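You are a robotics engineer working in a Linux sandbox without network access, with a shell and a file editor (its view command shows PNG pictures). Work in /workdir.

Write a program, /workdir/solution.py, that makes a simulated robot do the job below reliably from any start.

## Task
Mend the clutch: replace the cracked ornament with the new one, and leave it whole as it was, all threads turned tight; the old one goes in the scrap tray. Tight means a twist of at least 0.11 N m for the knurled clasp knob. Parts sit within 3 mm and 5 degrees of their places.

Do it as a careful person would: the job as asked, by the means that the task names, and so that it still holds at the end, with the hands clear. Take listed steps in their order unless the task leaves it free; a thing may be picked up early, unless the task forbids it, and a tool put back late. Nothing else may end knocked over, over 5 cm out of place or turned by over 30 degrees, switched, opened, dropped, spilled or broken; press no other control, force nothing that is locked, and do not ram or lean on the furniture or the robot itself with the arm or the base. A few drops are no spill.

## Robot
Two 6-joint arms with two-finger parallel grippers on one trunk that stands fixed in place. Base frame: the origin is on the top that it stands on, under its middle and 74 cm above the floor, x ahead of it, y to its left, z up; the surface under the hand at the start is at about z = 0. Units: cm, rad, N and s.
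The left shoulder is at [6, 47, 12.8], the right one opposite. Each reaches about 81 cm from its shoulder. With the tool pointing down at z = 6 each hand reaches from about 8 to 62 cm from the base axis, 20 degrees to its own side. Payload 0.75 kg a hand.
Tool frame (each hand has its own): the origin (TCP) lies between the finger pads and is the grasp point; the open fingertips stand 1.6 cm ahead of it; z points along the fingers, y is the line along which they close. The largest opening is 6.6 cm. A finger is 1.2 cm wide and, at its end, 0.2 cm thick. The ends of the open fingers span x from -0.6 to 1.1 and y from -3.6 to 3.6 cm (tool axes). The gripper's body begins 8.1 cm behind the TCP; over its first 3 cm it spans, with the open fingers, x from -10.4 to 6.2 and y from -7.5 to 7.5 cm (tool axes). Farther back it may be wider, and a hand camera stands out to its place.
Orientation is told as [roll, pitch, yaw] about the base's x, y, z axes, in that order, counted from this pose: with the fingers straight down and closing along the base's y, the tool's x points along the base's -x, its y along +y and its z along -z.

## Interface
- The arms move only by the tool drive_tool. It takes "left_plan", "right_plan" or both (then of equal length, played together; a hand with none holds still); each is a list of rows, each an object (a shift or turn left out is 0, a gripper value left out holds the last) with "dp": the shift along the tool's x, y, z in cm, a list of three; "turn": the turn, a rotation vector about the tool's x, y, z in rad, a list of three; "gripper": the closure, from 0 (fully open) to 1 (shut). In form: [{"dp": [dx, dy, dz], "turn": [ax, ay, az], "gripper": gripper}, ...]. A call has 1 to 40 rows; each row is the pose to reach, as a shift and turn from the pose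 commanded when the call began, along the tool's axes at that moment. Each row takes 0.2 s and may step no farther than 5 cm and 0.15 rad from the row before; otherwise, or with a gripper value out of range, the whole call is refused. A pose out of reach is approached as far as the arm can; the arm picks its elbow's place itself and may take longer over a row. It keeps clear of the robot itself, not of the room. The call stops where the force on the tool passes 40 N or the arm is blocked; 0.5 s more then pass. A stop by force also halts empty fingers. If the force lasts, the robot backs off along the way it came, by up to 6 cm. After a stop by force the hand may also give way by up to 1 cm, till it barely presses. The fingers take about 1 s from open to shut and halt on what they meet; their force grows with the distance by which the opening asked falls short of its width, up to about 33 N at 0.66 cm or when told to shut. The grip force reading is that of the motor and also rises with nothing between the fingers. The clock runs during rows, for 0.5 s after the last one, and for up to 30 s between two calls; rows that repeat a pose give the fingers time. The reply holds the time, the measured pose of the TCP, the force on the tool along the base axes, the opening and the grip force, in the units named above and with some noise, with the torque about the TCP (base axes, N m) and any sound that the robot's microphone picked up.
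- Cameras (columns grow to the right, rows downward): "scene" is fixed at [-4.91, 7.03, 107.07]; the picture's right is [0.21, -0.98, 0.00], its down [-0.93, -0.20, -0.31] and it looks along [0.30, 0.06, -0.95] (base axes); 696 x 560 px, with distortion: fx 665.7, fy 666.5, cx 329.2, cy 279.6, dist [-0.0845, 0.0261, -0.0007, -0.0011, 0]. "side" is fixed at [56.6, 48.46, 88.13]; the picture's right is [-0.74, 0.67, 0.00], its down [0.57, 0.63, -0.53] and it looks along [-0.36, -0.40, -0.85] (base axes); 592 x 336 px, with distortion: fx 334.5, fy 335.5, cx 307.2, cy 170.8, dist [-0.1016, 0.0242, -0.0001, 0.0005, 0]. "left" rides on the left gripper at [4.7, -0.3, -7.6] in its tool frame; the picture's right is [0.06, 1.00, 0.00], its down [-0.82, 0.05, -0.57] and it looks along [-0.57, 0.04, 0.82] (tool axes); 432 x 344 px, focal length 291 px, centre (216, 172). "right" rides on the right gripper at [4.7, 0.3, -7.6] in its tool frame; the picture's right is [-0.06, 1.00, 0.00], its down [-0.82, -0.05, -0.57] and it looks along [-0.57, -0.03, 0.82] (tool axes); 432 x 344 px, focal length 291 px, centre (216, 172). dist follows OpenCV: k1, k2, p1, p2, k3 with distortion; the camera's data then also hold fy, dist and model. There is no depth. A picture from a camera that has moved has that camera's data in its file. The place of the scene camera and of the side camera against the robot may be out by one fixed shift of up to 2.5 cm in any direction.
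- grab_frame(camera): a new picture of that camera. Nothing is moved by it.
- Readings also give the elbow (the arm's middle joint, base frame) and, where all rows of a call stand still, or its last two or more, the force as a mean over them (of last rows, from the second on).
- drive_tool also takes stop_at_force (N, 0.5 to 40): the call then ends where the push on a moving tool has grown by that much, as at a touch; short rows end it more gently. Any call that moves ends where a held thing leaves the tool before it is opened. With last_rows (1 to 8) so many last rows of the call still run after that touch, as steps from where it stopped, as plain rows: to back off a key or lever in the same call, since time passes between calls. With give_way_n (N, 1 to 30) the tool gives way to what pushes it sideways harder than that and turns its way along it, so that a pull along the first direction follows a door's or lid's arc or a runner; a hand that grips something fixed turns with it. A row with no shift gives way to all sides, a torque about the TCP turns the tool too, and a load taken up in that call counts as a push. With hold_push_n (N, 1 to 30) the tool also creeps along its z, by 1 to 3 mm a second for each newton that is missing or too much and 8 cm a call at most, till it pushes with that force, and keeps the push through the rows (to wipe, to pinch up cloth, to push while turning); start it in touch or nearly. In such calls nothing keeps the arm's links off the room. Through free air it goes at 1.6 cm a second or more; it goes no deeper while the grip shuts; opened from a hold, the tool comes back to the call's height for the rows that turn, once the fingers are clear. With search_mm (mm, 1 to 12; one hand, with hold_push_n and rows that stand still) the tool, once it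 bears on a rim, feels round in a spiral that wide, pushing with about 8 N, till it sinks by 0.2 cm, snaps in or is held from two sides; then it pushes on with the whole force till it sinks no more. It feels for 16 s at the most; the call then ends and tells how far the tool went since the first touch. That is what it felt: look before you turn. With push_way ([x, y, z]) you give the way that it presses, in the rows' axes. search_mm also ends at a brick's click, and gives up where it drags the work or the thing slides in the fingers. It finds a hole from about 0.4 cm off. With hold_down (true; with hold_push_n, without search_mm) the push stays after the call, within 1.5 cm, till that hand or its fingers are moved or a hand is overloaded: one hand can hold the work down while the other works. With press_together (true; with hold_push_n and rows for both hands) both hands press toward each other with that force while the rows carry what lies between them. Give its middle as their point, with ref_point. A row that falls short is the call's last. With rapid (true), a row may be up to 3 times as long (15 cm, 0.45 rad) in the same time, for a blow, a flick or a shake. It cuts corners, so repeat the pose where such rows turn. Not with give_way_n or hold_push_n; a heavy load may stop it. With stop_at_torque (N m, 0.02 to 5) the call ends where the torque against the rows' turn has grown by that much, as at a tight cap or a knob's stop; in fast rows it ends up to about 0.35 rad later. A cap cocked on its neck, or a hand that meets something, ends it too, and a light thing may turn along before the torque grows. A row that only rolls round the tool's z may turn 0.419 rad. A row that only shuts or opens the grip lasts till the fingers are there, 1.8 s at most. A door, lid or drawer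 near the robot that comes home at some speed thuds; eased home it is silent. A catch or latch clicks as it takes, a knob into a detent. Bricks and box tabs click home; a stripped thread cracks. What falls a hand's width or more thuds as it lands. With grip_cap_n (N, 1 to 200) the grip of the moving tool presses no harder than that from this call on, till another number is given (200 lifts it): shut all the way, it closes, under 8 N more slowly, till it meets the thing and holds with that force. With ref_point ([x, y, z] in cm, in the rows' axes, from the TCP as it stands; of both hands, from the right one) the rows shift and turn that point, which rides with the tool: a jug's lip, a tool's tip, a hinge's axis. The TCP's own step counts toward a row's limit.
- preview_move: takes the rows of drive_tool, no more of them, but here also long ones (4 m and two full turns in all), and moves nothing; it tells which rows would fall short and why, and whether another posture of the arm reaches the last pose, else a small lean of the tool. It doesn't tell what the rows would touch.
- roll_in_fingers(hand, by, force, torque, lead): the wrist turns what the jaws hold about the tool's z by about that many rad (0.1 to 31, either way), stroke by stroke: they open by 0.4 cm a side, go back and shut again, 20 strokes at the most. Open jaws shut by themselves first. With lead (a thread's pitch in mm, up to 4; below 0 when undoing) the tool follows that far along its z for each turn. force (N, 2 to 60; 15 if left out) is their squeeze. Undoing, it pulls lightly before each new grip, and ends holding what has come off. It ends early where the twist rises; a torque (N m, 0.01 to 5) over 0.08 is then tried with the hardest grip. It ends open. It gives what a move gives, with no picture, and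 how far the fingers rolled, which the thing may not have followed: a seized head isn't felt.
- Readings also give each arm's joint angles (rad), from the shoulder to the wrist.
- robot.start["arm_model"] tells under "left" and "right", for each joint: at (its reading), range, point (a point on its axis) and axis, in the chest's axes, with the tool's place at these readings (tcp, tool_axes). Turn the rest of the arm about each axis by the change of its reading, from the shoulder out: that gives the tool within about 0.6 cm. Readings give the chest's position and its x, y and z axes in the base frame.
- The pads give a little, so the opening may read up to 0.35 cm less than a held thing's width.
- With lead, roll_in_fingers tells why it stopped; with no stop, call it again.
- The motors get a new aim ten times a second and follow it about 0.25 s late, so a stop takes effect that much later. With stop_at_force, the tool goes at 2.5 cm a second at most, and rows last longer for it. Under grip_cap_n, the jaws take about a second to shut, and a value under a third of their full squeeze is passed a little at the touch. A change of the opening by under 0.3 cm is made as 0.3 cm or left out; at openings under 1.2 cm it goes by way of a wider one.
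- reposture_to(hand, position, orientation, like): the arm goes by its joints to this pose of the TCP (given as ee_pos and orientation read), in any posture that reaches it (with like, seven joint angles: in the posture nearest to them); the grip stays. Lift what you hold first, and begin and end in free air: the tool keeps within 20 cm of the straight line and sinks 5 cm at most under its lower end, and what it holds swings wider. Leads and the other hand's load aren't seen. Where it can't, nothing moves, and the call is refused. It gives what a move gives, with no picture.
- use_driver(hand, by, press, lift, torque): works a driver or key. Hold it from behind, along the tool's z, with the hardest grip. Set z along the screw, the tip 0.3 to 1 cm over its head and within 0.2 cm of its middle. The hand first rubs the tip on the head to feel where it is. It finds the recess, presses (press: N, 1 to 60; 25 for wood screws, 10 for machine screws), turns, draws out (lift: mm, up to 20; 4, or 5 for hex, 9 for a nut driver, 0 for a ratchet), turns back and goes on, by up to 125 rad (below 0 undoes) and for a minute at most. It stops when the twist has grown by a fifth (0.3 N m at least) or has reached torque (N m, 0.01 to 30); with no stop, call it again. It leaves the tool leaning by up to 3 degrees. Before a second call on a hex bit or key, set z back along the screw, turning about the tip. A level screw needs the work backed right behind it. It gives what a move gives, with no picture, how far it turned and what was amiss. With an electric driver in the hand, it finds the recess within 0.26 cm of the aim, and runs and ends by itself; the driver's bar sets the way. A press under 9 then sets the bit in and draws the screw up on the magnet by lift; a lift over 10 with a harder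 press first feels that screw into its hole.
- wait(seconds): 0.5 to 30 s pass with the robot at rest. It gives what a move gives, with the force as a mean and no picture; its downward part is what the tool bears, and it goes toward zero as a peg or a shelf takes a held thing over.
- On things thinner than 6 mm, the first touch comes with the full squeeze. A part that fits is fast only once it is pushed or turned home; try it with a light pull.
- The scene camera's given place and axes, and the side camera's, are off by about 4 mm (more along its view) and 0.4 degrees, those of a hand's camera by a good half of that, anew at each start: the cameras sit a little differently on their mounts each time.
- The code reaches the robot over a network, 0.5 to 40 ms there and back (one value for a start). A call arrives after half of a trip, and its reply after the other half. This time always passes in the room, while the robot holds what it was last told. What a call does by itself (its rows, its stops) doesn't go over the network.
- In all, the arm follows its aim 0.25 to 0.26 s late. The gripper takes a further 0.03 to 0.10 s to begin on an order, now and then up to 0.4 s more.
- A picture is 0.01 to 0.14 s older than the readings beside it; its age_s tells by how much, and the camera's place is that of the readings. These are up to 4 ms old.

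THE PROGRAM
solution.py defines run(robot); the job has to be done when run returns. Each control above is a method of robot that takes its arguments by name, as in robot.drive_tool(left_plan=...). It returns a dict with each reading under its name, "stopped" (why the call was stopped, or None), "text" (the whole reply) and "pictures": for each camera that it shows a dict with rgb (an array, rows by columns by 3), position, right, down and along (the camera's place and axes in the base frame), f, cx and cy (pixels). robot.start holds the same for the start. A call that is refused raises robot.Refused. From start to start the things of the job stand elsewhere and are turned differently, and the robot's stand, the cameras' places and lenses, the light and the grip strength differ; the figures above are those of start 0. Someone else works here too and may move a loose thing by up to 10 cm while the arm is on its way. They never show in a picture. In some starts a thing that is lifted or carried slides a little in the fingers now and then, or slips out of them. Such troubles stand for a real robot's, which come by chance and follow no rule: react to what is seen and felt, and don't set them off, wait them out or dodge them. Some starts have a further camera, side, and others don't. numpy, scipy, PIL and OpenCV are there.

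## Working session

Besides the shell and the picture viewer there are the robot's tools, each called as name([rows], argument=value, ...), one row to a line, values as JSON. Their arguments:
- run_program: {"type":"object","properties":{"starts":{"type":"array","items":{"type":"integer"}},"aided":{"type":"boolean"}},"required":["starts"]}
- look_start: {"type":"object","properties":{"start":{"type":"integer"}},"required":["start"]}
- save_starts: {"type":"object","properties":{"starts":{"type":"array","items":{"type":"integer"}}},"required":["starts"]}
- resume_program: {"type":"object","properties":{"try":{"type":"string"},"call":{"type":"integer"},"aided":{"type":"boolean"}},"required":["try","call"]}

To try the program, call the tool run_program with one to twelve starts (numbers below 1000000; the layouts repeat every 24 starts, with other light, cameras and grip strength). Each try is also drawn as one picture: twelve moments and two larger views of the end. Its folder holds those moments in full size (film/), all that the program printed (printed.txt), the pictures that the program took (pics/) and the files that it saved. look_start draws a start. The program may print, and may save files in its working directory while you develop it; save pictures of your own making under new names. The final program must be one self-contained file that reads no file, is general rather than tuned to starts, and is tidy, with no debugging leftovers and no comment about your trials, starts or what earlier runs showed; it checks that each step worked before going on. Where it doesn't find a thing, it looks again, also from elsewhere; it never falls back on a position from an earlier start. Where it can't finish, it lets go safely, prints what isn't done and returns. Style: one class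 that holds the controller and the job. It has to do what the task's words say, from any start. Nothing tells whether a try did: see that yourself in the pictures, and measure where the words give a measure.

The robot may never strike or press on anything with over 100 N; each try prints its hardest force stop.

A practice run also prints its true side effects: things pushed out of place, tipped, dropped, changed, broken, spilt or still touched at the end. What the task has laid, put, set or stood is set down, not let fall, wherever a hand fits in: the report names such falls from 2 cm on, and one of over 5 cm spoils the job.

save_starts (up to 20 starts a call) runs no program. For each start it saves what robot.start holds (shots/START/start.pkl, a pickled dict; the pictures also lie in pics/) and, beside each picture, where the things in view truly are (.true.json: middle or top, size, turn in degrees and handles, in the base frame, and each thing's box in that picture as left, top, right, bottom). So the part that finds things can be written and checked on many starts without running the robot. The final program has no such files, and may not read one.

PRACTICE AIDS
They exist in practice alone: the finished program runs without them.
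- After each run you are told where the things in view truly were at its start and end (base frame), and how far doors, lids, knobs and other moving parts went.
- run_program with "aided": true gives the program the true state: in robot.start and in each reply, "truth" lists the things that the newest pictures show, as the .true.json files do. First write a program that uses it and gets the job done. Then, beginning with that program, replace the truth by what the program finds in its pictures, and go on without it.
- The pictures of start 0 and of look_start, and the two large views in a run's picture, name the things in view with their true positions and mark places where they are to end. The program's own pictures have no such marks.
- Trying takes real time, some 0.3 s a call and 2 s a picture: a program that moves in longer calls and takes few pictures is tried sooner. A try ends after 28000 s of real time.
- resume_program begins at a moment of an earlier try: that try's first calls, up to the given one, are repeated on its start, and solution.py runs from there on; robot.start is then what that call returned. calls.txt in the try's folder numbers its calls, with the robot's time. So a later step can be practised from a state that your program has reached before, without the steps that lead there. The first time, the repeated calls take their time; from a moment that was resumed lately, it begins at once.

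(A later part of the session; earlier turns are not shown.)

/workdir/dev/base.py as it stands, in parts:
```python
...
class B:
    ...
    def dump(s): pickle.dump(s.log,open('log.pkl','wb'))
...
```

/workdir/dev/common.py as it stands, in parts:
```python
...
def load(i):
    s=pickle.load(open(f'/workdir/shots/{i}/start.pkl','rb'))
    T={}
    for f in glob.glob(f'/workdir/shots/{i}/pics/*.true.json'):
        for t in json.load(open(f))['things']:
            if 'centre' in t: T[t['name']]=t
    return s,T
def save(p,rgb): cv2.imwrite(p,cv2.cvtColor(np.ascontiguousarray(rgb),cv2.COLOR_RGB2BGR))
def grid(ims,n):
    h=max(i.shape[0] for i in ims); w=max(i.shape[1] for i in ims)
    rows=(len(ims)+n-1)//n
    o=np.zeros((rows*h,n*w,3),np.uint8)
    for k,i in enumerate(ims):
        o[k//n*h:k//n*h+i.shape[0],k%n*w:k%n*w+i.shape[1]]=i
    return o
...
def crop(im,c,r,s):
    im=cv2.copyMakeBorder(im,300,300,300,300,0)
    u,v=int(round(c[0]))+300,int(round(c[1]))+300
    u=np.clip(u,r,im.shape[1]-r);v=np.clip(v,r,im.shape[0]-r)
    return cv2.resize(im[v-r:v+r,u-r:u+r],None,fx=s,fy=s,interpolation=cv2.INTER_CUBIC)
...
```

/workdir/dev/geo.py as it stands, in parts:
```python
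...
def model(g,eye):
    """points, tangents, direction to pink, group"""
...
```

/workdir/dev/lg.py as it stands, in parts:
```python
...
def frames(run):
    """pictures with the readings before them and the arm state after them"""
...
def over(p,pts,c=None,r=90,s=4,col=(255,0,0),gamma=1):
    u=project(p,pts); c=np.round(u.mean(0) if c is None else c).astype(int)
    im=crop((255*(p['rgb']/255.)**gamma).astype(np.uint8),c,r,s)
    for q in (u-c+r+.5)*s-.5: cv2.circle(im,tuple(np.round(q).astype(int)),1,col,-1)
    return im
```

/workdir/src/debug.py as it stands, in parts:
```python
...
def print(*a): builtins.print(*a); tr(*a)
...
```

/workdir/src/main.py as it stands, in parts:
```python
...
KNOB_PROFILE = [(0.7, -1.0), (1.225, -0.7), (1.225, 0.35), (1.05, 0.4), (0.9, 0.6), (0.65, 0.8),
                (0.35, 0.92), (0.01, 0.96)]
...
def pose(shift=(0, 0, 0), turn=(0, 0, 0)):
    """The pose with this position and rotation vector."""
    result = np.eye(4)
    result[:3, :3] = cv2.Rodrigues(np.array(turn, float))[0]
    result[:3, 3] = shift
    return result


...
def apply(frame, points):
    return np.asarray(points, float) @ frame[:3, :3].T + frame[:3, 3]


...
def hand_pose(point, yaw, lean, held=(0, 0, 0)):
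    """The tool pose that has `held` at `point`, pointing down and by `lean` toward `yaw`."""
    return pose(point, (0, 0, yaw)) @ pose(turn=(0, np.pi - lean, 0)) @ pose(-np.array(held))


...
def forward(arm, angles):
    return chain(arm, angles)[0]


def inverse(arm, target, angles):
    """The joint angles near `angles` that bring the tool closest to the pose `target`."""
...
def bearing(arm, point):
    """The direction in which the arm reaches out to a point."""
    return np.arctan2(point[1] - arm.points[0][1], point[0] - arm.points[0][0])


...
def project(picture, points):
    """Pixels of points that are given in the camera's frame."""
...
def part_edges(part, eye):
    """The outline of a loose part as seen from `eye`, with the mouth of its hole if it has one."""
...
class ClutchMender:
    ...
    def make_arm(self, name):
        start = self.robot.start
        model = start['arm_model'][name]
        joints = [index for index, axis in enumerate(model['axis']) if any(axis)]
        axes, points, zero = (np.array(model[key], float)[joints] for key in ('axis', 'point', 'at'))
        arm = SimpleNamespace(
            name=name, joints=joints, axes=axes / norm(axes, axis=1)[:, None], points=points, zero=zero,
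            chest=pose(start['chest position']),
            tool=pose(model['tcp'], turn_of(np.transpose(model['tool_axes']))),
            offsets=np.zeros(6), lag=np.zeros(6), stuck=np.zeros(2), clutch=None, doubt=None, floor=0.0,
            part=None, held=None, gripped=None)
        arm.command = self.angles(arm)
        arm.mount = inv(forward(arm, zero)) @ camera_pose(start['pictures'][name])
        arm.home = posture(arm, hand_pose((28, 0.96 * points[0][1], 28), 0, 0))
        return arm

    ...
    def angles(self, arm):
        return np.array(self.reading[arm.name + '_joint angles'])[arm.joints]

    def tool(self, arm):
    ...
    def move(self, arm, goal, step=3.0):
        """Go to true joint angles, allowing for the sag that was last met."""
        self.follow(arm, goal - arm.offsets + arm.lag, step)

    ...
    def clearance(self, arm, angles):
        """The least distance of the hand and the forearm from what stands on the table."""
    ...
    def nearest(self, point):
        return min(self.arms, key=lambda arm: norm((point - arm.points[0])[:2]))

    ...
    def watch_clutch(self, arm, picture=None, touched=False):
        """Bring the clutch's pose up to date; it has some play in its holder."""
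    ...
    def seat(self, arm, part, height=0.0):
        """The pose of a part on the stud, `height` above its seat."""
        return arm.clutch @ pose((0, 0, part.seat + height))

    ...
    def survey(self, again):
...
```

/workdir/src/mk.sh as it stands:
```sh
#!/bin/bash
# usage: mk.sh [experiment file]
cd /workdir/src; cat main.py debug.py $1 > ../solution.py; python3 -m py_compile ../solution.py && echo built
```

```bash
cd /workdir && python3 - <<'E'
import pickle, numpy as np
np.set_printoptions(precision=3,suppress=True)
s=pickle.load(open('shots/0/start.pkl','rb'))
for n in ('left','right'):
    m=s['arm_model'][n]
    for k,v in m.items(): print(n,k,v)
E
cat dev/k3.py dev/k2.py dev/k1.py; cat runs/017_start3/trace.txt | tail -120 | cut -c1-260
```

```text
left at [0.25237, -0.19495, 0.00017, 1.59715, 0.00192, 1.75667, 0.25255]
left range [[-3.05433, 3.05433], [-1.81514, 1.22173], [0.0, 0.0], [0.03491, 3.10669], [-3.05433, 3.05433], [-1.8326, 2.19911], [-3.05433, 3.05433]]
left point [[6.0, 47.0, -4.8], [6.0, 47.0, 0.0], [6.0, 47.0, 0.0], [6.03, 46.99, 30.59], [25.12, 42.07, 33.94], [34.67, 39.61, 35.62], [34.49, 39.63, 25.15]]
left axis [[0.0, 0.0, -1.0], [0.2498, 0.9683, 0.0], [0.0, 0.0, 0.0], [0.2498, 0.9683, 0.0], [-0.9546, 0.2462, -0.1678], [0.2501, 0.9682, -0.0018], [0.0171, -0.0025, 0.9999]]
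left slides [False, False, False, False, False, False, False]
left tcp [34.33, 39.66, 15.65]
left tool_axes [[-0.9999, -0.0006, 0.0163], [-0.0005, 1.0, 0.0026], [-0.0163, 0.0025, -0.9999]]
right at [0.00227, -0.33231, 0.0, 1.58982, -0.00175, 1.90293, 0.00454]
right range [[-3.05433, 3.05433], [-1.81514, 1.22173], [0.0, 0.0], [0.03491, 3.10669], [-3.05433, 3.05433], [-1.8326, 2.19911], [-3.05433, 3.05433]]
right point [[6.0, -47.0, -4.8], [6.0, -47.0, 0.0], [6.0, -47.0, 0.0], [1.84, -47.01, 30.31], [20.87, -46.97, 36.47], [30.38, -46.94, 39.55], [30.19, -46.96, 29.08]]
right axis [[0.0, 0.0, 1.0], [-0.0023, 1.0, 0.0], [0.0, 0.0, 0.0], [-0.0023, 1.0, 0.0], [0.9513, 0.0022, 0.3082], [-0.0017, 1.0, -0.0017], [-0.0188, -0.0017, -0.9998]]
right slides [False, False, False, False, False, False, False]
right tcp [30.02, -46.98, 19.58]
right tool_axes [[-0.9998, 0.0037, 0.018], [0.0036, 1.0, -0.0018], [-0.018, -0.0017, -0.9998]]
from lg import *
from scipy.optimize import least_squares
D=[]
for run in ('016','017_start1','017_start2','017_start3','017_start4','017_start5','017_start6','011'):
    st,F=frames(run)
    for f in F:
        if f.cam not in ('left','right') or f.after is None or f.after.clutch is None or f.n<12: continue
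        k=f.T.get('knurled clasp knob'); c=f.T.get('box clutch')
        if not k or not c: continue
        rel=np.array(k['centre'])-c['centre']-(0,0,4.1)
        if norm(rel[:2])>0.11 or k['tilt']>1 or c['tilt']>0: continue
        h=3.0 if abs(rel[2]-3)<0.06 else 3.5 if abs(rel[2]-3.5)<0.06 else None
        if h is None: continue
        arm=f.after
        q=np.array(f.read[arm.name+'_joint angles'])[arm.joints]; cam=forward(arm,q+arm.offsets)@arm.mount
        fr=inv(cam)@arm.clutch@pose((0,0,h))
        D.append((run,f.n,f.p,fr,arm,h,f.read[arm.name+'_opening']))
pickle.dump(D,open('K.pkl','wb'))
def profile(x):
    R,zb,zt,a,zc,b=x
    t=np.linspace(0,np.pi/2,14)
    return [(R,zb),(R,zt)]+list(zip(np.maximum(a*np.cos(t),.01),zc+b*np.sin(t)))
def meas(x,w):
    out=[]
    for run,n,p,fr,arm,h,op in D:
        r,g,b=channels(p); im=40*(r-b)/(r+b+30)
        eye=inv(fr)[:3,3]; P,A,I=part_edges(SimpleNamespace(profile=profile(x),hole=0),eye).transpose(1,0,2)
        u,ah,ins=(project(p,apply(fr,P+1e-3*w_)) for w_ in (0,A,I))
        nn=(ah-u)[:,::-1]*(1,-1); nn*=(np.sign(((ins-u)*nn).sum(1))/norm(nn,axis=1))[:,None]
        o=np.arange(-w,w+.01,.1); pr=sample(im,u[:,None]+o[:,None]*nn[:,None]); sl=pr[:,10:]-pr[:,:-10]
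        k=sl.argmax(1); ok=(sl.max(1)>1.5)&(k>0)&(k<sl.shape[1]-1)
        if op<3: ok&=abs(apply(arm.mount@fr,P)[:,1])<op/2-0.25
        out.append((u+o[k+5][:,None]*nn)[ok])
    return out
def res(x,U,split=False):
    out=[]
    for (run,n,p,fr,arm,h,op),u in zip(D,U):
        ang=np.linspace(0,2*np.pi,180,endpoint=False)
        P=np.concatenate([np.c_[r*np.cos(ang),r*np.sin(ang),z+0*ang] for r,z in profile(x)]); v=project(p,apply(fr,P))
        from scipy.spatial import ConvexHull
        E=ConvexHull(v).equations; out.append((u@E[:,:2].T+E[:,2]).max(1))
    return out if split else np.concatenate(out)
x=np.array([1.225,-0.8,0.2,1.2,0.1,0.85]); print(len(D))
for w in (4,3,2.5):
    U=meas(x,w); x0=x.copy()
    s=least_squares(lambda x:np.r_[res(x,U),(x-x0)*3],x,loss='cauchy',f_scale=0.5,diff_step=1e-3); x=s.x; print(x,np.median(abs(s.fun)))
for d,r in zip(D,res(x,U,1)):
    eye=inv(d[3])[:3,3]; print(d[0],d[1],d[5],round(norm(eye),1),round(np.degrees(np.arctan2(norm(eye[:2]),eye[2]))),len(r),np.percentile(r,[10,50,90]).round(2))
from lg import *
ims=[]
for run,n,h in (('016',21,3.0),('017_start4',None,3.0),('017_start1',None,3.0),('016',314,3.5),('017_start4',297,3.5),('017_start1',280,3.5),('016',385,3.0),('017_start5',449,3.5)):
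    st,F=frames(run)
    f=[f for f in F if f.n==n][0] if n else [f for f in F if f.cam=='left'][5]
    arm=f.after or f.before
    if n==385: arm=pickle.load(open('/workdir/runs/016_start0/job.pkl','rb'))['arms'][0]
    q=np.array(f.read[arm.name+'_joint angles'])[arm.joints]; cam=forward(arm,q+arm.offsets)@arm.mount
    fr=inv(cam)@arm.clutch@pose((0,0,h)); eye=inv(fr)[:3,3]
    part=SimpleNamespace(profile=KNOB_PROFILE,hole=0)
    pts=part_edges(part,eye)[:,0]
    print(run,f.n,eye,np.degrees(np.arctan2(norm(eye[:2]),eye[2])))
    ims.append(over(f.p,apply(fr,pts),r=56,s=4,col=(0,0,255),gamma=0.7))
save('/tmp/m.png',grid(ims,4))
L=[x for x in rlog('017_start5') if x[0]!='state']
for n in range(153,169):
    r=L[n][2]
    if 'left_ee_pos' in r: print(n,np.round(L[n][1]['left_plan'][-1].get('dp',0),2),r['left_ee_pos'],r['left_contact_force'],r['left_joint angles'])
from lg import *
st,F=frames('011_start0'); j=ClutchMender(Fake(st)); ims=[]
for f in F:
    if f.n in (18,21,67,233,240,248,260,268,292):
        arm=f.after or f.before; j.reading=f.read
        if f.n in (18,21): g=inv(j.tool(arm))@arm.clutch@pose((0,0,3))
        elif f.n in (233,240): g=j.fit_part(f.before,f.p,j.knob,inv(j.tool(arm))@pose((6.4,13,1.45)),spread((.4,.4,.25),.002))
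        else: g=arm.held
        fr=inv(arm.mount)@g
        ims.append(over(f.p,apply(fr,part_edges(j.knob,inv(fr)[:3,3])[:,0]),r=50,s=5))
save('g0.png',grid(ims,3))
Could not screw the knob on tight: the knob does not go onto the stud.
      [492-491 t510] free_spot(left,knob,-0.00) -> [19.42  5.72  1.04]
          [492-491 t510] plan(knob,[[19.42  5.72  1.04]],[left],[-0.00]) -> {arm=left lean=-0.00 yaws=[-3.06]}
        [492-491 t510] grip_pose(left,knob,[19.42  5.72  1.04],-0.00,[ 0.15 -0.03  0.9 ]) -> T[19.27  5.68  1.94]z[0.2 0. ]
        [492-495 t520] travel(left,T[19.27  5.68  5.44]z[0.2 0. ]) -> None
        [496-497 t521] settle(left,T[19.27  5.68  5.44]z[0.2 0. ],0.40) -> None miss [-0.03  0.12 -0.23] [0.13 0.02 0.11]
      [492-497 t521] hover(left,[19.42  5.72  1.04],-0.00) -> None
        [498-507 t528] slide(left,[ 0.15 -0.03  0.9 ],T[19.42  5.72  1.04]z[0. 0.],-1.50,0.40,0.40) -> False TRUE [18.4, 5.5, 1.0] tilt 176
      [498-509 t531] put_down(left,[19.42  5.72  1.04]) -> None
    [492-509 t531] set_aside(left) -> None
      [511-513 t540] travel(left,T[28.   45.12 28.  ]z[ 0. -0.]) -> None
    [511-513 t540] park(left) -> None
    [515-514 t541] park(right) -> None
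  [492-514 t541] let_go() -> None
      [515-514 t541] park(right) -> None
    [515-514 t541] use(left) -> None
        [515-515 t544] travel(left,T[28.18  8.05 21.19]z[ 0. -0.]) -> None
      [515-515 t544] face(left,[29.88  5.39 15.26],15,0) -> None
      [517-516 t544] watch_clutch(left,..,True) -> True hits 126 share 0.96 clutch T[29.85  5.45 12.33]z[ 0.5 -0.2] sd [0.23 0.4  0.26]
        [517-517 t547] travel(left,T[26.73  5.75 21.26]z[ 0. -0.]) -> None
      [517-517 t547] face(left,[29.87  5.44 15.33],15,0.80) -> None
      [519-518 t547] watch_clutch(left,..,True) -> True hits 167 share 0.96 clutch T[29.89  5.42 12.23]z[0.  0.2] sd [0.23 0.4  0.26]
    [515-518 t547] height_on_stud(left,knob) -> None hits 167 share 0.96
          [519-519 t551] travel(left,T[28.   45.12 28.  ]z[ 0. -0.]) -> None
        [519-519 t551] park(left,right) -> None
      [519-520 t551] search(knob,1.00,[19.32  5.63  1.49],..) -> [19.39  5.52  1.  ]
    [519-520 t551] find(knob) -> None
      [521-520 t551] plan(knob,[[19.39  5.52  1.  ],[29.89  5.43 15.23]],[left],[0]) -> {arm=left lean=0 yaws=[-3.06,0.15]}
          [521-520 t551] park(right) -> None
        [521-520 t551] use(left) -> None
          [522-523 t557] travel(left,T[17.36 10.86 11.28]z[ 0. -0.]) -> None
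        [522-523 t557] face(left,[19.39  5.52  1.04],20) -> None
        [524-524 t557] spot(left,knob) -> True hits 56 share 0.70
          [525-524 t557] plan(knob,[[19.29  5.2   0.92]],[left],[0]) -> {arm=left lean=0 yaws=[-2.76]}
        [525-524 t557] grip_pose(left,knob,[19.29  5.2   0.92],0) -> T[19.19  5.16  1.77]z[-0. -0.]
        [525-527 t564] travel(left,T[19.19  5.16  4.77]z[-0. -0.]) -> None
        [528-529 t565] settle(left,T[19.19  5.16  4.77]z[-0. -0.],0.30) -> None miss [-0.06  0.18 -0.21] [0.01 0.02 0.16]
        [530-530 t565] spot(left,knob) -> True hits 59 share 0.74
          [531-530 t565] plan(knob,[[13.19  6.5   1.15]],[left],[0]) -> {arm=left lean=0 yaws=[-1.40]}
        [531-530 t565] grip_pose(left,knob,[13.19  6.5   1.15],0) -> T[13.21  6.4   2.  ]z[ 0. -0.]
        [531-533 t573] travel(left,T[13.21  6.4   5.  ]z[ 0. -0.]) -> None
        [534-536 t575] settle(left,T[13.21  6.4   5.  ]z[ 0. -0.],0.30) -> None miss [-0.11  0.08 -0.23] [-0.06  0.43  0.05]
        [537-537 t575] spot(left,knob) -> True hits 48 share 0.60
        [538-539 t577] settle(left,T[12.94  6.43  3.07]z[ 0. -0.]) -> None miss [ 0.01 -0.08 -0.08] [-0.06 -0.15  0.05]
        [540-544 t580] slide(left,[0.10,0,0.85],T[12.93  6.53  1.22]z[0. 0.],0,0.12,0.40) -> True
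        [545-545 t582] grasp(left,knob,T[12.93  6.53  1.22]z[0. 0.]) -> None TRUE [12.1, 6.5, 1.0] tilt 0 undone 37.7 tw -0.10 open 2.37 F [-0.8, 0.6, 3.6] M [-0.08, -0.02, -0.1]
        [548-547 t583] watch_held(left,..) -> True hits 44 share 0.83 held T[ 0.12 -0.02  0.82]z[-0.1  0. ] TRUE [12.0, 7.2, 2.7] tilt 2
      [521-547 t583] pick_up(left,knob,0) -> None
    [521-547 t583] fetch(knob,[29.89  5.43 15.23],[left],[0]) -> {arm=left lean=0 yaws=[-3.06,0.15]}
      [548-550 t589] travel(left,T[30.01  5.47 18.76]z[ 0.  -0.1]) -> None
        [552-551 t589] watch_held(left,..) -> True hits 46 share 0.87 held T[ 0.17 -0.01  0.78]z[-0.   0.1] rel [-0.79 -0.52  5.92] tilt 0.4 TRUE [-0.7 -0.5  6. ] tilt 1 yaw -49.0 cl [29.0, 5.1, 8.0] 0
        [552-551 t589] watch_clutch(left,..,True) -> True hits 158 share 0.84 clutch T[29.83  5.38 12.18]z[ 0.2 -0.2] sd [0.22 0.39 0.27] rel [-0.74 -0.48  5.98] tilt 0.4 TRUE [-0.7 -0.5  6. ] tilt 1 yaw -49.0 cl [29.0, 5.1, 8.0] 0
      [551-551 t589] watch_both(left,True) -> True hits 158 share 0.84
      [552-560 t596] settle(left,T[30.02  5.4  18.16]z[-0.2  0.2]) -> None miss [ 0.01 -0.25  0.29] [ 0.58 -0.14  0.31]
        [562-561 t596] watch_held(left,..) -> True hits 44 share 0.83 held T[ 0.21 -0.01  0.72]z[0.1 0.1] rel [-0.   -0.27  5.54] tilt 0.7 TRUE [ 0.1 -0.3  5.5] tilt 1 yaw -48.0 cl [29.0, 5.1, 8.0] 0
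        [562-561 t596] watch_clutch(left,..,False) -> True hits 129 share 0.91 clutch T[29.81  5.34 12.21]z[ 0.2 -0.1] sd [0.22 0.39 0.27] rel [ 0.01 -0.24  5.52] tilt 0.7 TRUE [ 0.1 -0.3  5.5] tilt 1 yaw -48.0 cl [29.0, 5.1, 8.0] 0
      [561-561 t596] watch_both(left,False) -> True hits 129 share 0.91
      [562-567 t600] slide(left,[ 0.21 -0.01  1.72],T[29.81  5.34 12.21]z[ 0.2 -0.1],3.05) -> True rel [0.08 0.02 3.79] tilt 0.6 TRUE [ 0.2 -0.1  3.8] tilt 1 yaw -48.0 cl [29.0, 5.1, 8.0] 0
        [569-568 t600] watch_held(left,..) -> True hits 47 share 0.87 held T[ 0.18 -0.02  0.77]z[-0.1  0.1] rel [0.11 0.02 3.74] tilt 0.7 TRUE [ 0.2 -0.1  3.8] tilt 1 yaw -48.0 cl [29.0, 5.1, 8.0] 0
        [569-568 t600] watch_clutch(left,..,False) -> True hits 106 share 0.80 clutch T[29.8   5.4  12.22]z[ 0.2 -0.2] sd [0.22 0.39 0.26] rel [ 0.08 -0.05  3.78] tilt 0.7 TRUE [ 0.2 -0.1  3.8] tilt 1 yaw -48.0 cl [29.0, 5.1, 8.0] 0
      [568-568 t600] watch_both(left,False) -> True hits 106 share 0.80
      [569-569 t601] centre(left,[ 0.18 -0.02  1.77],T[29.8   5.4  12.22]z[ 0.2 -0.2],0.06) -> None rel [ 0.05 -0.07  3.78] tilt 0.7 TRUE [ 0.2 -0.1  3.8] tilt 1 yaw -48.0 cl [29.0, 5.1, 8.0] 0
      [570-575 t605] slide(left,[ 0.18 -0.02  1.77],T[29.8   5.4  12.22]z[ 0.2 -0.2],2.20,0.10,0.18) -> False rel [-0.08 -0.03  3.49] tilt 0.6 TRUE [0.  0.  3.5] tilt 0 yaw -57.0 cl [28.9, 5.1, 8.0] 0
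        [577-576 t605] watch_held(left,..) -> True hits 43 share 0.81 held T[ 0.26 -0.03  0.77]z[-0.1  0.2] rel [-0.16 -0.06  3.49] tilt 0.5 TRUE [0.  0.  3.5] tilt 0 yaw -57.0 cl [28.9, 5.1, 8.0] 0
        [577-576 t605] watch_clutch(left,..,True) -> True hits 98 share 0.78 clutch T[29.74  5.35 12.32]z[0.2 0.1] sd [0.22 0.39 0.26] rel [-0.1  -0.02  3.4 ] tilt 0.7 TRUE [0.  0.  3.5] tilt 0 yaw -57.0 cl [28.9, 5.1, 8.0] 0
      [576-576 t605] watch_both(left,True) -> True hits 98 share 0.78
      [577-576 t605] caught(left) -> True
      [577-583 t611] slide(left,[ 0.26 -0.04  1.77],T[29.74  5.35 12.32]z[0.2 0.1],-0.50,0.15) -> False rel [0.01 0.05 3.31] tilt 0.8 TRUE [0.  0.  3.5] tilt 0 yaw -61.0 cl [29.0, 5.1, 8.0] 0
    [548-583 t611] offer(left,0.15,0) -> None
    [585-585 t616] stroke(left,-0.31,0.10) -> True rel [0.2  0.18 3.26] tilt 1.0 TRUE [0.  0.  3.5] tilt 1 yaw -153.0 cl [29.1, 5.1, 8.0] 0 undone 37.7 tw 0.14 open 2.29 F [-2.9, 1.6, -0.5] M [-0.03, -0.12, 0.14]
      [588-590 t621] slide(left,[0.10,0,0.85],T[29.75  5.36 15.8 ]z[0.2 0.1],0,0.20) -> True
      [591-590 t621] centre(left,[0.10,0,0.85],T[29.75  5.36 15.8 ]z[0.2 0.1],0.11) -> None
      [591-591 t622] grasp(left,knob,T[29.75  5.36 15.8 ]z[0.2 0.1]) -> None rel [0.   0.02 3.51] tilt 0.1 TRUE [0.  0.  3.4] tilt 0 yaw -153.0 cl [29.0, 5.1, 8.0] 0 undone 37.7 tw -0.02 open 2.37 F [-3.5, 7.7, 0.4] M [-0.08, -0.02, -0.02]
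    [586-591 t622] regrip(left,2.60) -> None
    [592-592 t627] stroke(left,-2.60,0.40) -> True rel [ 0.13 -0.06  3.51] tilt 1.5 TRUE [0.  0.  3.4] tilt 0 yaw -92.0 cl [29.0, 5.0, 8.0] 0 undone 32.5 tw 0.11 open 2.37 F [2.8, -5.5, 4.4] M [0.18, 0.0, 0.11]
      [595-597 t633] slide(left,[0.10,0,0.85],T[29.75  5.36 15.73]z[0.2 0.1],0,0.20) -> True
      [598-597 t633] centre(left,[0.10,0,0.85],T[29.75  5.36 15.73]z[0.2 0.1],0.11) -> None
      [598-598 t634] grasp(left,knob,T[29.75  5.36 15.73]z[0.2 0.1]) -> None rel [0.01 0.   3.35] tilt 0.0 TRUE [0.  0.  3.4] tilt 0 yaw -92.0 cl [29.0, 5.0, 8.0] 0 undone 32.5 tw -0.09 open 2.39 F [2.8, -4.1, 3.4] M [0.07, 0.0, -0.09]
    [593-598 t634] regrip(left,2.60) -> None
    [599-599 t639] stroke(left,-2.60,0.40) -> True rel [0.07 0.05 3.26] tilt 1.5 TRUE [0.  0.  3.3] tilt 0 yaw -28.0 cl [29.0, 5.1, 8.0] 0 undone 27.3 tw 0.10 open 2.37 F [0.2, -2.1, -1.0] M [0.01, -0.16, 0.1]
      [602-602 t644] centre(left,[0.10,0,0.85],T[29.75  5.36 15.66]z[0.2 0.1],0.11) -> None
      [603-603 t645] grasp(left,knob,T[29.75  5.36 15.66]z[0.2 0.1]) -> None rel [ 0.06 -0.09  3.35] tilt 0.3 TRUE [0.  0.  3.3] tilt 0 yaw -28.0 cl [29.0, 5.1, 8.0] 0 undone 27.3 tw 0.02 open 2.29 F [1.8, -3.8, 2.4] M [0.08, -0.06, 0.02]
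    [600-603 t645] regrip(left,2.60) -> None
    [604-604 t649] stroke(left,-2.60,0.40) -> True rel [ 0.22 -0.05  3.28] tilt 1.9 TRUE [0.  0.  3.3] tilt 0 yaw 35.0 cl [29.0, 5.1, 8.0] 0 undone 22.1 tw 0.09 open 2.29 F [-1.7, -0.1, -0.6] M [0.03, -0.2, 0.08]
      [607-606 t653] centre(left,[0.10,0,0.85],T[29.75  5.36 15.6 ]z[0.2 0.1],0.11) -> None
      [607-607 t654] grasp(left,knob,T[29.75  5.36 15.6 ]z[0.2 0.1]) -> None rel [0.01 0.1  3.28] tilt 0.2 TRUE [0.  0.  3.2] tilt 0 yaw 35.0 cl [28.9, 5.1, 8.0] 0 undone 22.1 tw -0.11 open 2.42 F [-1.7, 5.9, 0.3] M [-0.11, -0.02, -0.11]
    [605-607 t654] regrip(left,2.60) -> None
    [608-608 t658] stroke(left,-2.60,0.40) -> True rel [0.14 0.13 3.19] tilt 1.9 TRUE [0.1 0.  3.1] tilt 1 yaw 98.0 cl [29.0, 5.1, 8.1] 1 undone 17.0 tw 0.07 open 2.39 F [-2.1, 3.6, -0.5] M [0.11, 0.0, 0.07]
      [611-613 t664] centre(left,[0.10,0,0.85],T[29.75  5.36 15.53]z[0.2 0.1],0.11) -> None
      [614-614 t665] grasp(left,knob,T[29.75  5.36 15.53]z[0.2 0.1]) -> None rel [-0.05  0.11  3.22] tilt 0.3 TRUE [0.  0.  3.2] tilt 0 yaw 98.0 cl [28.9, 5.1, 8.0] 0 undone 17.0 tw -0.02 open 2.37 F [-1.1, 1.5, -0.3] M [-0.08, -0.07, -0.02]
    [609-614 t665] regrip(left,2.60) -> None
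    [615-615 t670] stroke(left,-2.60,0.40) -> True rel [0.04 0.16 3.28] tilt 2.0 TRUE [0.  0.1 3.1] tilt 1 yaw 162.0 cl [29.0, 5.1, 8.1] 1 undone 11.8 tw 0.09 open 2.37 F [-3.2, 2.7, -1.5] M [0.06, -0.14, 0.08]
      [618-619 t676] centre(left,[0.10,0,0.85],T[29.75  5.36 15.47]z[0.2 0.1],0.11) -> None
      [620-620 t677] grasp(left,knob,T[29.75  5.36 15.47]z[0.2 0.1]) -> None rel [ 0.03 -0.03  3.21] tilt 0.1 TRUE [0.1 0.  3.1] tilt 0 yaw 161.0 cl [28.9, 5.1, 8.0] 0 undone 11.8 tw -0.11 open 2.37 F [-2.1, 4.6, 0.0] M [-0.04, -0.08, -0.11]
    [616-620 t677] regrip(left,2.60) -> None
    [621-621 t682] stroke(left,-2.60,0.40) -> True rel [ 0.19 -0.04  3.12] tilt 1.6 TRUE [0.  0.  3.1] tilt 1 yaw -143.0 cl [29.0, 5.1, 8.0] 1 undone 6.6 tw 0.08 open 2.29 F [1.2, -2.9, 0.2] M [0.12, 0.05, 0.08]
      [624-625 t687] centre(left,[0.10,0,0.85],T[29.75  5.36 15.4 ]z[0.2 0.1],0.11) -> None
      [626-626 t688] grasp(left,knob,T[29.75  5.36 15.4 ]z[0.2 0.1]) -> None rel [0.02 0.08 3.15] tilt 0.2 TRUE [-0.1  0.   3.1] tilt 1 yaw -143.0 cl [28.9, 5.1, 8.0] 1 undone 6.6 tw -0.11 open 2.39 F [-1.5, 5.1, 0.0] M [-0.07, -0.02, -0.11]
    [622-626 t688] regrip(left,2.60) -> None
      !! 627 drive_tool stopped in row 38 (left hand): the torque grew by the amount asked; the commanded pose is now the measured one []
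    [627-627 t698] stroke(left,-2.60,0.14) -> False rel [0.11 0.12 2.99] tilt 2.3 TRUE [0. 0. 3.] tilt 0 yaw -56.0 cl [29.0, 5.1, 8.0] 0 undone 1.6 tw -0.24 open 2.33 F [4.0, -5.8, 5.0] M [0.07, 0.07, -0.24]
        [638-639 t708] centre(left,[0.30,0,0.85],T[29.75  5.36 15.34]z[0.2 0.1],0.11) -> None
        [640-640 t709] grasp(left,knob,T[29.75  5.36 15.34]z[0.2 0.1]) -> None rel [0.01 0.1  3.02] tilt 0.2 TRUE [0. 0. 3.] tilt 0 yaw -55.0 cl [29.0, 5.0, 8.0] 0 undone 1.6 tw 0.06 open 2.33 F [-3.7, 7.0, -0.5] M [0.01, -0.11, 0.06]
      [636-640 t709] regrip(left,0.70,0.30) -> None
      [641-641 t710] stroke(left,0.65) -> True rel [0.02 0.11 3.02] tilt 0.2 TRUE [0. 0. 3.] tilt 0 yaw -58.0 cl [29.0, 5.0, 8.0] 0 undone 1.6 tw 0.27 open 2.33 F [-3.0, 3.1, -0.1] M [0.15, -0.1, 0.27]
      [642-642 t711] stroke(left,0.60) -> True rel [0.07 0.14 3.02] tilt 0.3 TRUE [0. 0. 3.] tilt 0 yaw -60.0 cl [29.0, 5.0, 8.0] 0 undone 1.5 tw 0.31 open 2.33 F [-3.0, 3.7, 0.1] M [0.14, -0.07, 0.31]
      [643-643 t712] stroke(left,0.55) -> True rel [0.1  0.11 3.02] tilt 0.3 TRUE [0. 0. 3.] tilt 0 yaw -62.0 cl [29.0, 5.0, 8.0] 0 undone 1.5 tw 0.33 open 2.33 F [0.1, -1.6, 3.5] M [0.04, 0.15, 0.33]
    [628-643 t712] tighten(left) -> 0.23
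        [646-646 t716] travel(left,T[28.05  8.02 21.24]z[ 0. -0.]) -> None
      [646-646 t716] face(left,[29.75  5.36 15.32],15,0) -> None
      [648-647 t716] watch_clutch(left,..,True) -> True hits 123 share 0.99 clutch T[29.78  5.35 12.29]z[ 0.3 -0.2] sd [0.22 0.4  0.26]
    [646-647 t716] height_on_stud(left,knob) -> -0.09 hits 123 share 0.99
  [515-647 t716] put_knob_on(True) -> None
      [649-649 t721] travel(left,T[28.   45.12 28.  ]z[ 0. -0.]) -> None
    [649-649 t721] park(left) -> None
    [651-650 t721] park(right) -> None
  [648-650 t721] let_go() -> None
The clutch is mended.
[1-650 t721] mend() -> None
real 650 cpu 26 sim 721.3
```

```bash
cd /workdir && python3 - <<'E'
import re
s=open('src/main.py').read()
s=s.replace("""        axes, points, zero = (np.array(model[key], float)[joints] for key in ('axis', 'point', 'at'))
        arm = SimpleNamespace(
            name=name, joints=joints, axes=axes / norm(axes, axis=1)[:, None], points=points, zero=zero,
            chest=pose(start['chest position']),
""","""        axes, points, zero = (np.array(model[key], float)[joints] for key in ('axis', 'point', 'at'))
        signs = np.where((1, 0, 0, 1, 0, 1), -np.sign(axes[0, 2]), 1)  # the arms are mirror images
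        arm = SimpleNamespace(
            name=name, joints=joints, signs=signs, axes=axes * (signs / norm(axes, axis=1))[:, None],
            points=points, zero=zero * signs, chest=pose(start['chest position']),
""")
s=s.replace("inv(forward(arm, zero)) @ camera_pose","inv(arm.chest @ arm.tool) @ camera_pose")
s=s.replace("""np.array(self.reading[arm.name + '_joint angles'])[arm.joints]
""","""np.array(self.reading[arm.name + '_joint angles'])[arm.joints] * arm.signs
""")
open('src/main.py','w').write(s)
E
cd dev && python3 - <<'E'
from common import *
s,T=load(0)
for k,v in T.items(): print(k,v)
E
python3 - <<'E'
import sys; sys.path.insert(0,'/workdir/dev')
from lg import *
D=pickle.load(open('/workdir/dev/K.pkl','rb'))
ims=[]
D.sort(key=lambda d:-np.arctan2(norm(inv(d[3])[:2,3]),inv(d[3])[2,3]))
for run,n,p,fr,arm,h,op in D[:40:4]:
    eye=inv(fr)[:3,3]; print(run,n,h,norm(eye),np.degrees(np.arctan2(norm(eye[:2]),eye[2])))
    c=project(p,fr[:3,3]); r=int(291*2.0/norm(eye))
    ims.append(cv2.resize(crop(p['rgb'],c,r,6),(380,380)))
save('/tmp/m.png',grid(ims,5))
E
```

```text
ornament {'name': 'ornament', 'centre': [36.8, -8.2, 1.0], 'size': [3.8, 3.8, 2.0], 'yaw': -28.0, 'tilt': 0, 'foot_top_z': [0.0, 2.0]}
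knurled clasp knob {'name': 'knurled clasp knob', 'centre': [19.0, 10.0, 15.1], 'size': [2.5, 2.5, 2.0], 'yaw': -90.0, 'tilt': 0, 'foot_top_z': [14.1, 16.0]}
cracked ornament {'name': 'cracked ornament', 'centre': [19.0, 10.0, 13.1], 'size': [3.8, 3.8, 2.0], 'yaw': -90.0, 'tilt': 0, 'foot_top_z': [12.1, 14.1]}
scrap tray {'name': 'scrap tray', 'centre': [30.2, 29.9, 1.3], 'size': [14.0, 11.0, 2.5], 'yaw': -72.0, 'tilt': 0, 'foot_top_z': [0.0, 2.5], 'box': [61, 0, 212, 67]}
box clutch {'name': 'box clutch', 'centre': [19.0, 10.0, 8.0], 'size': [17.0, 4.8, 13.6], 'yaw': -90.0, 'tilt': 0, 'foot_top_z': [1.2, 14.8]}
leaflet {'name': 'leaflet', 'centre': [61.6, 14.7, 13.3], 'size': [42.0, 19.3, 26.5], 'yaw': -95.0, 'tilt': 0, 'foot_top_z': [0.0, 26.5], 'box': [0, 172, 205, 344]}
ribbon reel {'name': 'ribbon reel', 'centre': [65.8, 55.0, 1.3], 'size': [8.4, 8.4, 2.6], 'yaw': -40.0, 'tilt': 0, 'foot_top_z': [0.0, 2.6], 'box': [292, 222, 349, 270]}
017_start3 13 3.0 15.876329365837263 36.70291055542603
017_start4 13 3.0 16.059268199002123 35.956472728483476
011 12 3.0 15.802260539020441 34.44787122292747
017_start2 54 3.0 10.546001629999932 28.676895007194418
011 21 3.0 10.543513909428366 26.371847382497617
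017_start2 20 3.0 10.452981528771755 25.761221857097087
017_start1 20 3.0 10.343681055334162 24.826273591978325
017_start2 74 3.0 12.639708812188637 22.02251907912046
017_start1 17 3.0 12.487138547404225 20.95678991284618
```

View /tmp/m.png

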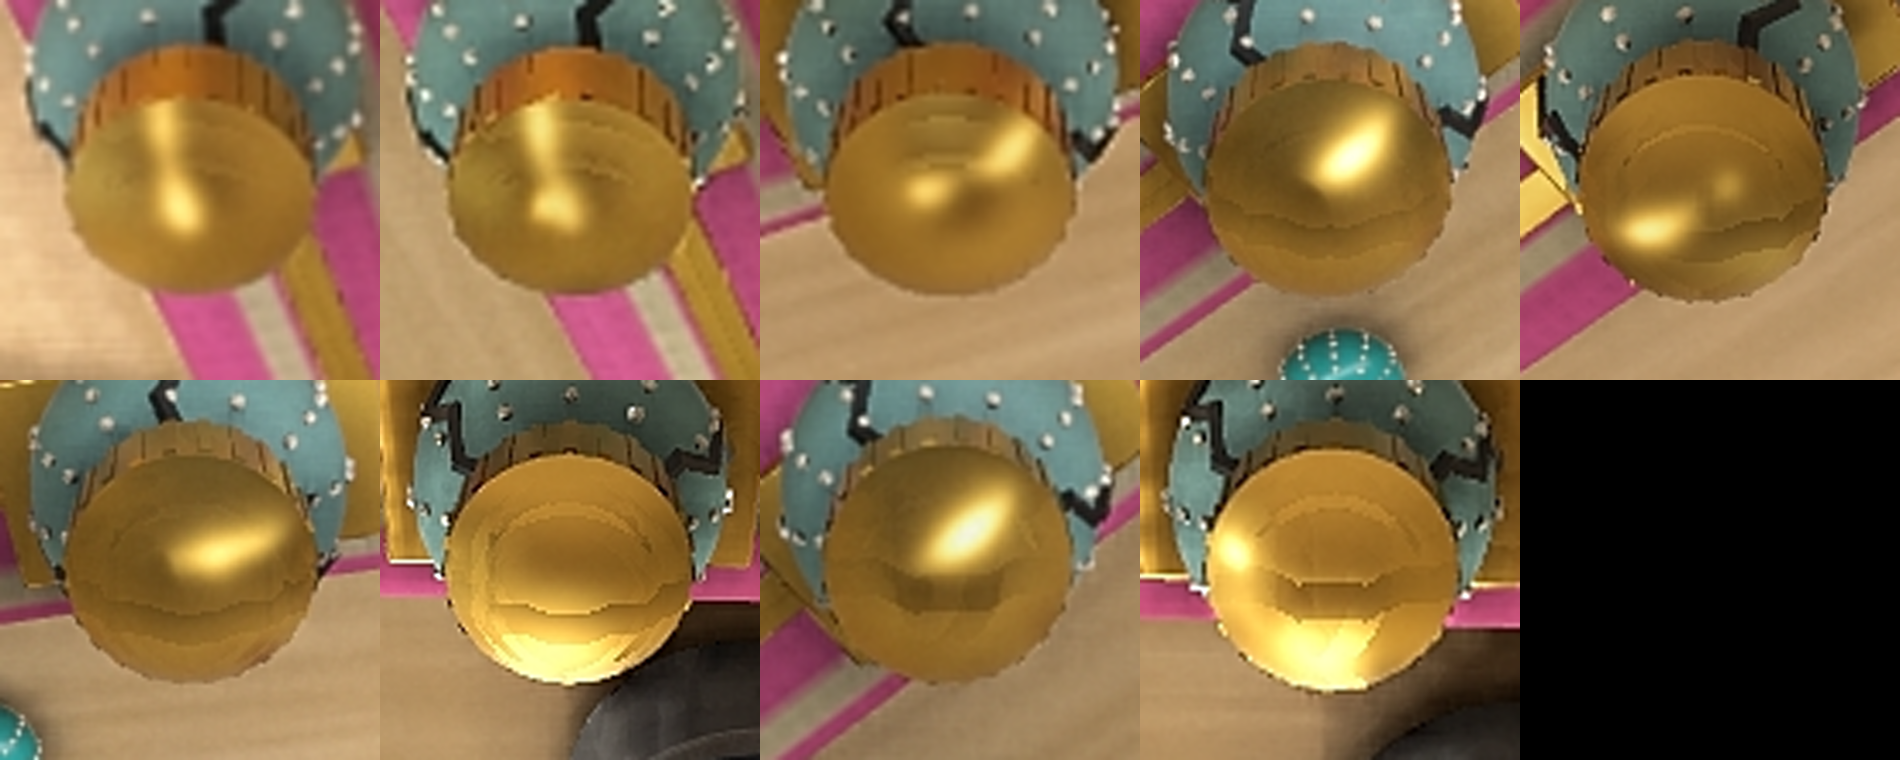

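```bash
cd /workdir && cat > src/e2.py <<'E'


def experiment(job):
    job.survey(False)
    arm = job.nearest(job.clutch[:3, 3])
    for lean, d, turn in ((0.1, 13, 0), (0.3, 14, 0), (0.5, 14, 0), (0.7, 15, 0), (0.9, 15, 0), (1.0, 15, 0), (0.6, 15, 0.4), (0.2, 13, 0.8), (0.2, 13, -0.6)):
        p = job.seat(arm, job.knob)[:3, 3]
        t = hand_pose(p, bearing(arm, p) + turn, lean, apply(arm.mount, (0, -1, d)))
        q = inverse(arm, t, job.angles(arm))
        print(lean, q, job.clearance(arm, q), t[:3, 3])
        if job.clearance(arm, q) < 0.5 or abs(forward(arm, q) - t).max() > 0.1: continue
        job.move(arm, q); job.watch_clutch(arm)
E
src/mk.sh e2.py
```

```text
built
```

run_program(starts=[0,2], aided=true)

```text
start 0: the program ran to its end; ended at 34 s after 31 calls; force stops 0; side effects: none; picture: runs/018_start0/film.png
truly, at the start (base frame, cm): ornament middle [36.8, -8.2, 1.0], turned -28.0 degrees; knurled clasp knob middle [19.0, 10.0, 15.1], turned -90.0 degrees; cracked ornament middle [19.0, 10.0, 13.1], turned -90.0 degrees; scrap tray top [30.2, 29.9, 0.4], turned -72.0 degrees; scrap tray middle [30.2, 29.9, 1.3], turned -72.0 degrees; box clutch middle [19.0, 10.0, 8.0], turned -90.0 degrees; leaflet middle [61.6, 14.7, 13.3], turned -95.0 degrees; ribbon reel middle [65.8, 55.0, 1.3], turned -40.0 degrees
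truly, at the end (base frame, cm): ornament middle [36.8, -8.2, 1.0], turned -28.0 degrees; knurled clasp knob middle [19.0, 10.0, 15.1], turned -90.0 degrees; cracked ornament middle [19.0, 10.0, 13.1], turned -90.0 degrees; box clutch middle [19.0, 10.0, 8.0], turned -90.0 degrees; scrap tray middle [30.2, 29.9, 1.3], turned -72.0 degrees; leaflet middle [61.6, 14.7, 13.3], turned -95.0 degrees; repair ticket middle [55.4, -23.0, 3.1], turned -90.0 degrees
0.1 [ 1.26 -0.03  1.74 -0.    1.33  0.  ] 3.432012262236494 [17.25 12.02 18.82]
0.3 [ 1.26 -0.2   1.95 -0.    1.08  0.  ] 4.15728299684617 [16.8  13.29 18.7 ]
0.5 [ 1.26 -0.32  2.15 -0.    0.81  0.01] 3.9763013233050204 [16.6  13.87 17.83]
0.7 [ 1.26 -0.45  2.36 -0.01  0.53  0.02] 3.919436006896671 [16.25 15.13 17.04]
0.9 [ 1.26 -0.5   2.54 -0.04  0.2   0.05] 2.767068868549872 [16.17 15.37 15.88]
1.0 [ 1.27 -0.5   2.62 -0.49  0.02  0.49] 2.2072585419858797 [16.14 15.33 15.46]
0.6 [ 1.53 -0.32  2.19 -0.49  0.85  0.93] 4.454751362982476 [14.37 13.68 17.86]
0.2 [ 1.4  -0.02  1.76 -0.17  1.29  0.98] 3.301327995664497 [15.53 10.78 18.36]
0.2 [ 1.14 -0.06  1.79  0.14  1.25 -0.74] 3.3497262254224545 [18.93 12.36 18.48]
real 31 cpu 5 sim 33.7

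start 2: the program ran to its end; ended at 39 s after 31 calls; force stops 0; side effects: none; picture: runs/018_start2/film.png
truly, at the start (base frame, cm): ornament middle [40.6, -8.0, 1.0], turned 121.0 degrees; knurled clasp knob middle [29.0, 0.0, 15.1], turned -90.0 degrees; cracked ornament middle [29.0, 0.0, 13.1], turned -90.0 degrees; scrap tray top [28.4, 34.4, 0.4], turned -128.0 degrees; box clutch middle [29.0, 0.0, 8.0], turned -90.0 degrees; scrap tray middle [28.4, 34.4, 1.3], turned -128.0 degrees; leaflet middle [60.1, -3.4, 13.3], turned -75.0 degrees
truly, at the end (base frame, cm): ornament middle [40.6, -8.0, 1.0], turned 121.0 degrees; knurled clasp knob middle [29.0, 0.0, 15.1], turned -90.0 degrees; cracked ornament middle [29.0, 0.0, 13.1], turned -90.0 degrees; scrap tray top [28.4, 34.4, 0.4], turned -128.0 degrees; box clutch middle [29.0, 0.0, 8.0], turned -90.0 degrees; scrap tray middle [28.4, 34.4, 1.3], turned -128.0 degrees; leaflet middle [60.1, -3.4, 13.3], turned -75.0 degrees
0.1 [-1.1   0.42  1.12  0.    1.51 -0.  ] 3.408253026915599 [28.28 -2.71 18.94]
0.3 [-1.11  0.22  1.44  0.    1.18 -0.01] 4.051913549954755 [27.65 -3.94 18.94]
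0.5 [-1.11  0.09  1.69  0.    0.85 -0.01] 3.852159578738395 [27.33 -4.45 18.09]
0.7 [-1.11 -0.03  1.95  0.01  0.52 -0.02] 4.095888275523738 [26.66 -5.7  17.42]
0.9 [-1.11 -0.07  2.14  0.05  0.17 -0.05] 3.0019410162532534 [26.48 -5.95 16.22]
1.0 [-1.11 -0.06  2.22 -0.43 -0.02  0.42] 2.4388696832761783 [26.46 -5.99 15.64]
0.6 [-0.93  0.07  1.77 -0.43  0.83  0.79] 4.653038810677173 [28.81 -6.16 18.01]
0.2 [-1.    0.41  1.16 -0.16  1.45  0.91] 3.378068516674273 [30.17 -3.32 18.55]
0.2 [-1.19  0.39  1.19  0.13  1.41 -0.69] 3.3406972146759433 [27.08 -1.66 18.54]
real 35 cpu 5 sim 39.0
```

```bash
cd /workdir/dev && cat > k4.py <<'E'
from lg import *
ims=[]; D=[]
for run in ('018_start0','018_start2'):
    st,F=frames(run); F=[f for f in F if f.cam in('left','right')][-9:]
    for f in F:
        arm=f.after or [a for a in pickle.load(open(f'/workdir/runs/{run}/job.pkl','rb'))['arms'] if a.name==f.cam][0]
        q=np.array(f.read[arm.name+'_joint angles'])[arm.joints]*arm.signs; cam=forward(arm,q+arm.offsets)@arm.mount
        fr=inv(cam)@arm.clutch@pose((0,0,3)); eye=inv(fr)[:3,3]
        D.append((run,f.n,f.p,fr,arm,3.0,6.6))
        print(run,f.n,norm(eye),np.degrees(np.arctan2(norm(eye[:2]),eye[2])))
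        ims.append(over(f.p,apply(fr,part_edges(SimpleNamespace(profile=KNOB_PROFILE,hole=0),eye)[::3,0]),r=40,s=6,col=(0,0,255),gamma=0.8))
pickle.dump(D,open('K2.pkl','wb'))
save('/tmp/m.png',grid([ims[i] for i in (2,3,4,5,11,12,13,14)],4))
E
python3 k4.py
```

```text
018_start0 15 12.607661015474768 37.12245632859596
018_start0 17 13.665900132428709 49.000771652579274
018_start0 19 13.859192028535313 60.088053180537486
018_start0 21 14.9370753358424 72.53332943256834
018_start0 23 14.91903455588513 83.85662396844661
018_start0 25 15.200544572324201 89.42588080553689
018_start0 27 14.937953991004463 67.93352887039276
018_start0 29 12.912646210433788 44.85583052718478
018_start0 31 12.684736449895162 43.031600935132666
018_start2 15 12.428609112308417 37.87949847926668
018_start2 17 13.697495248182419 49.14199110495249
018_start2 19 13.846422558695695 59.904109833585295
018_start2 21 14.899314816029202 71.20981107232816
018_start2 23 15.053118424470123 83.29438256698423
018_start2 25 15.028199703160633 87.74762859026457
018_start2 27 15.275684711017368 65.85761101671109
018_start2 29 13.483754891290015 43.34928229452656
018_start2 31 12.622582569011442 42.39053009272648
```

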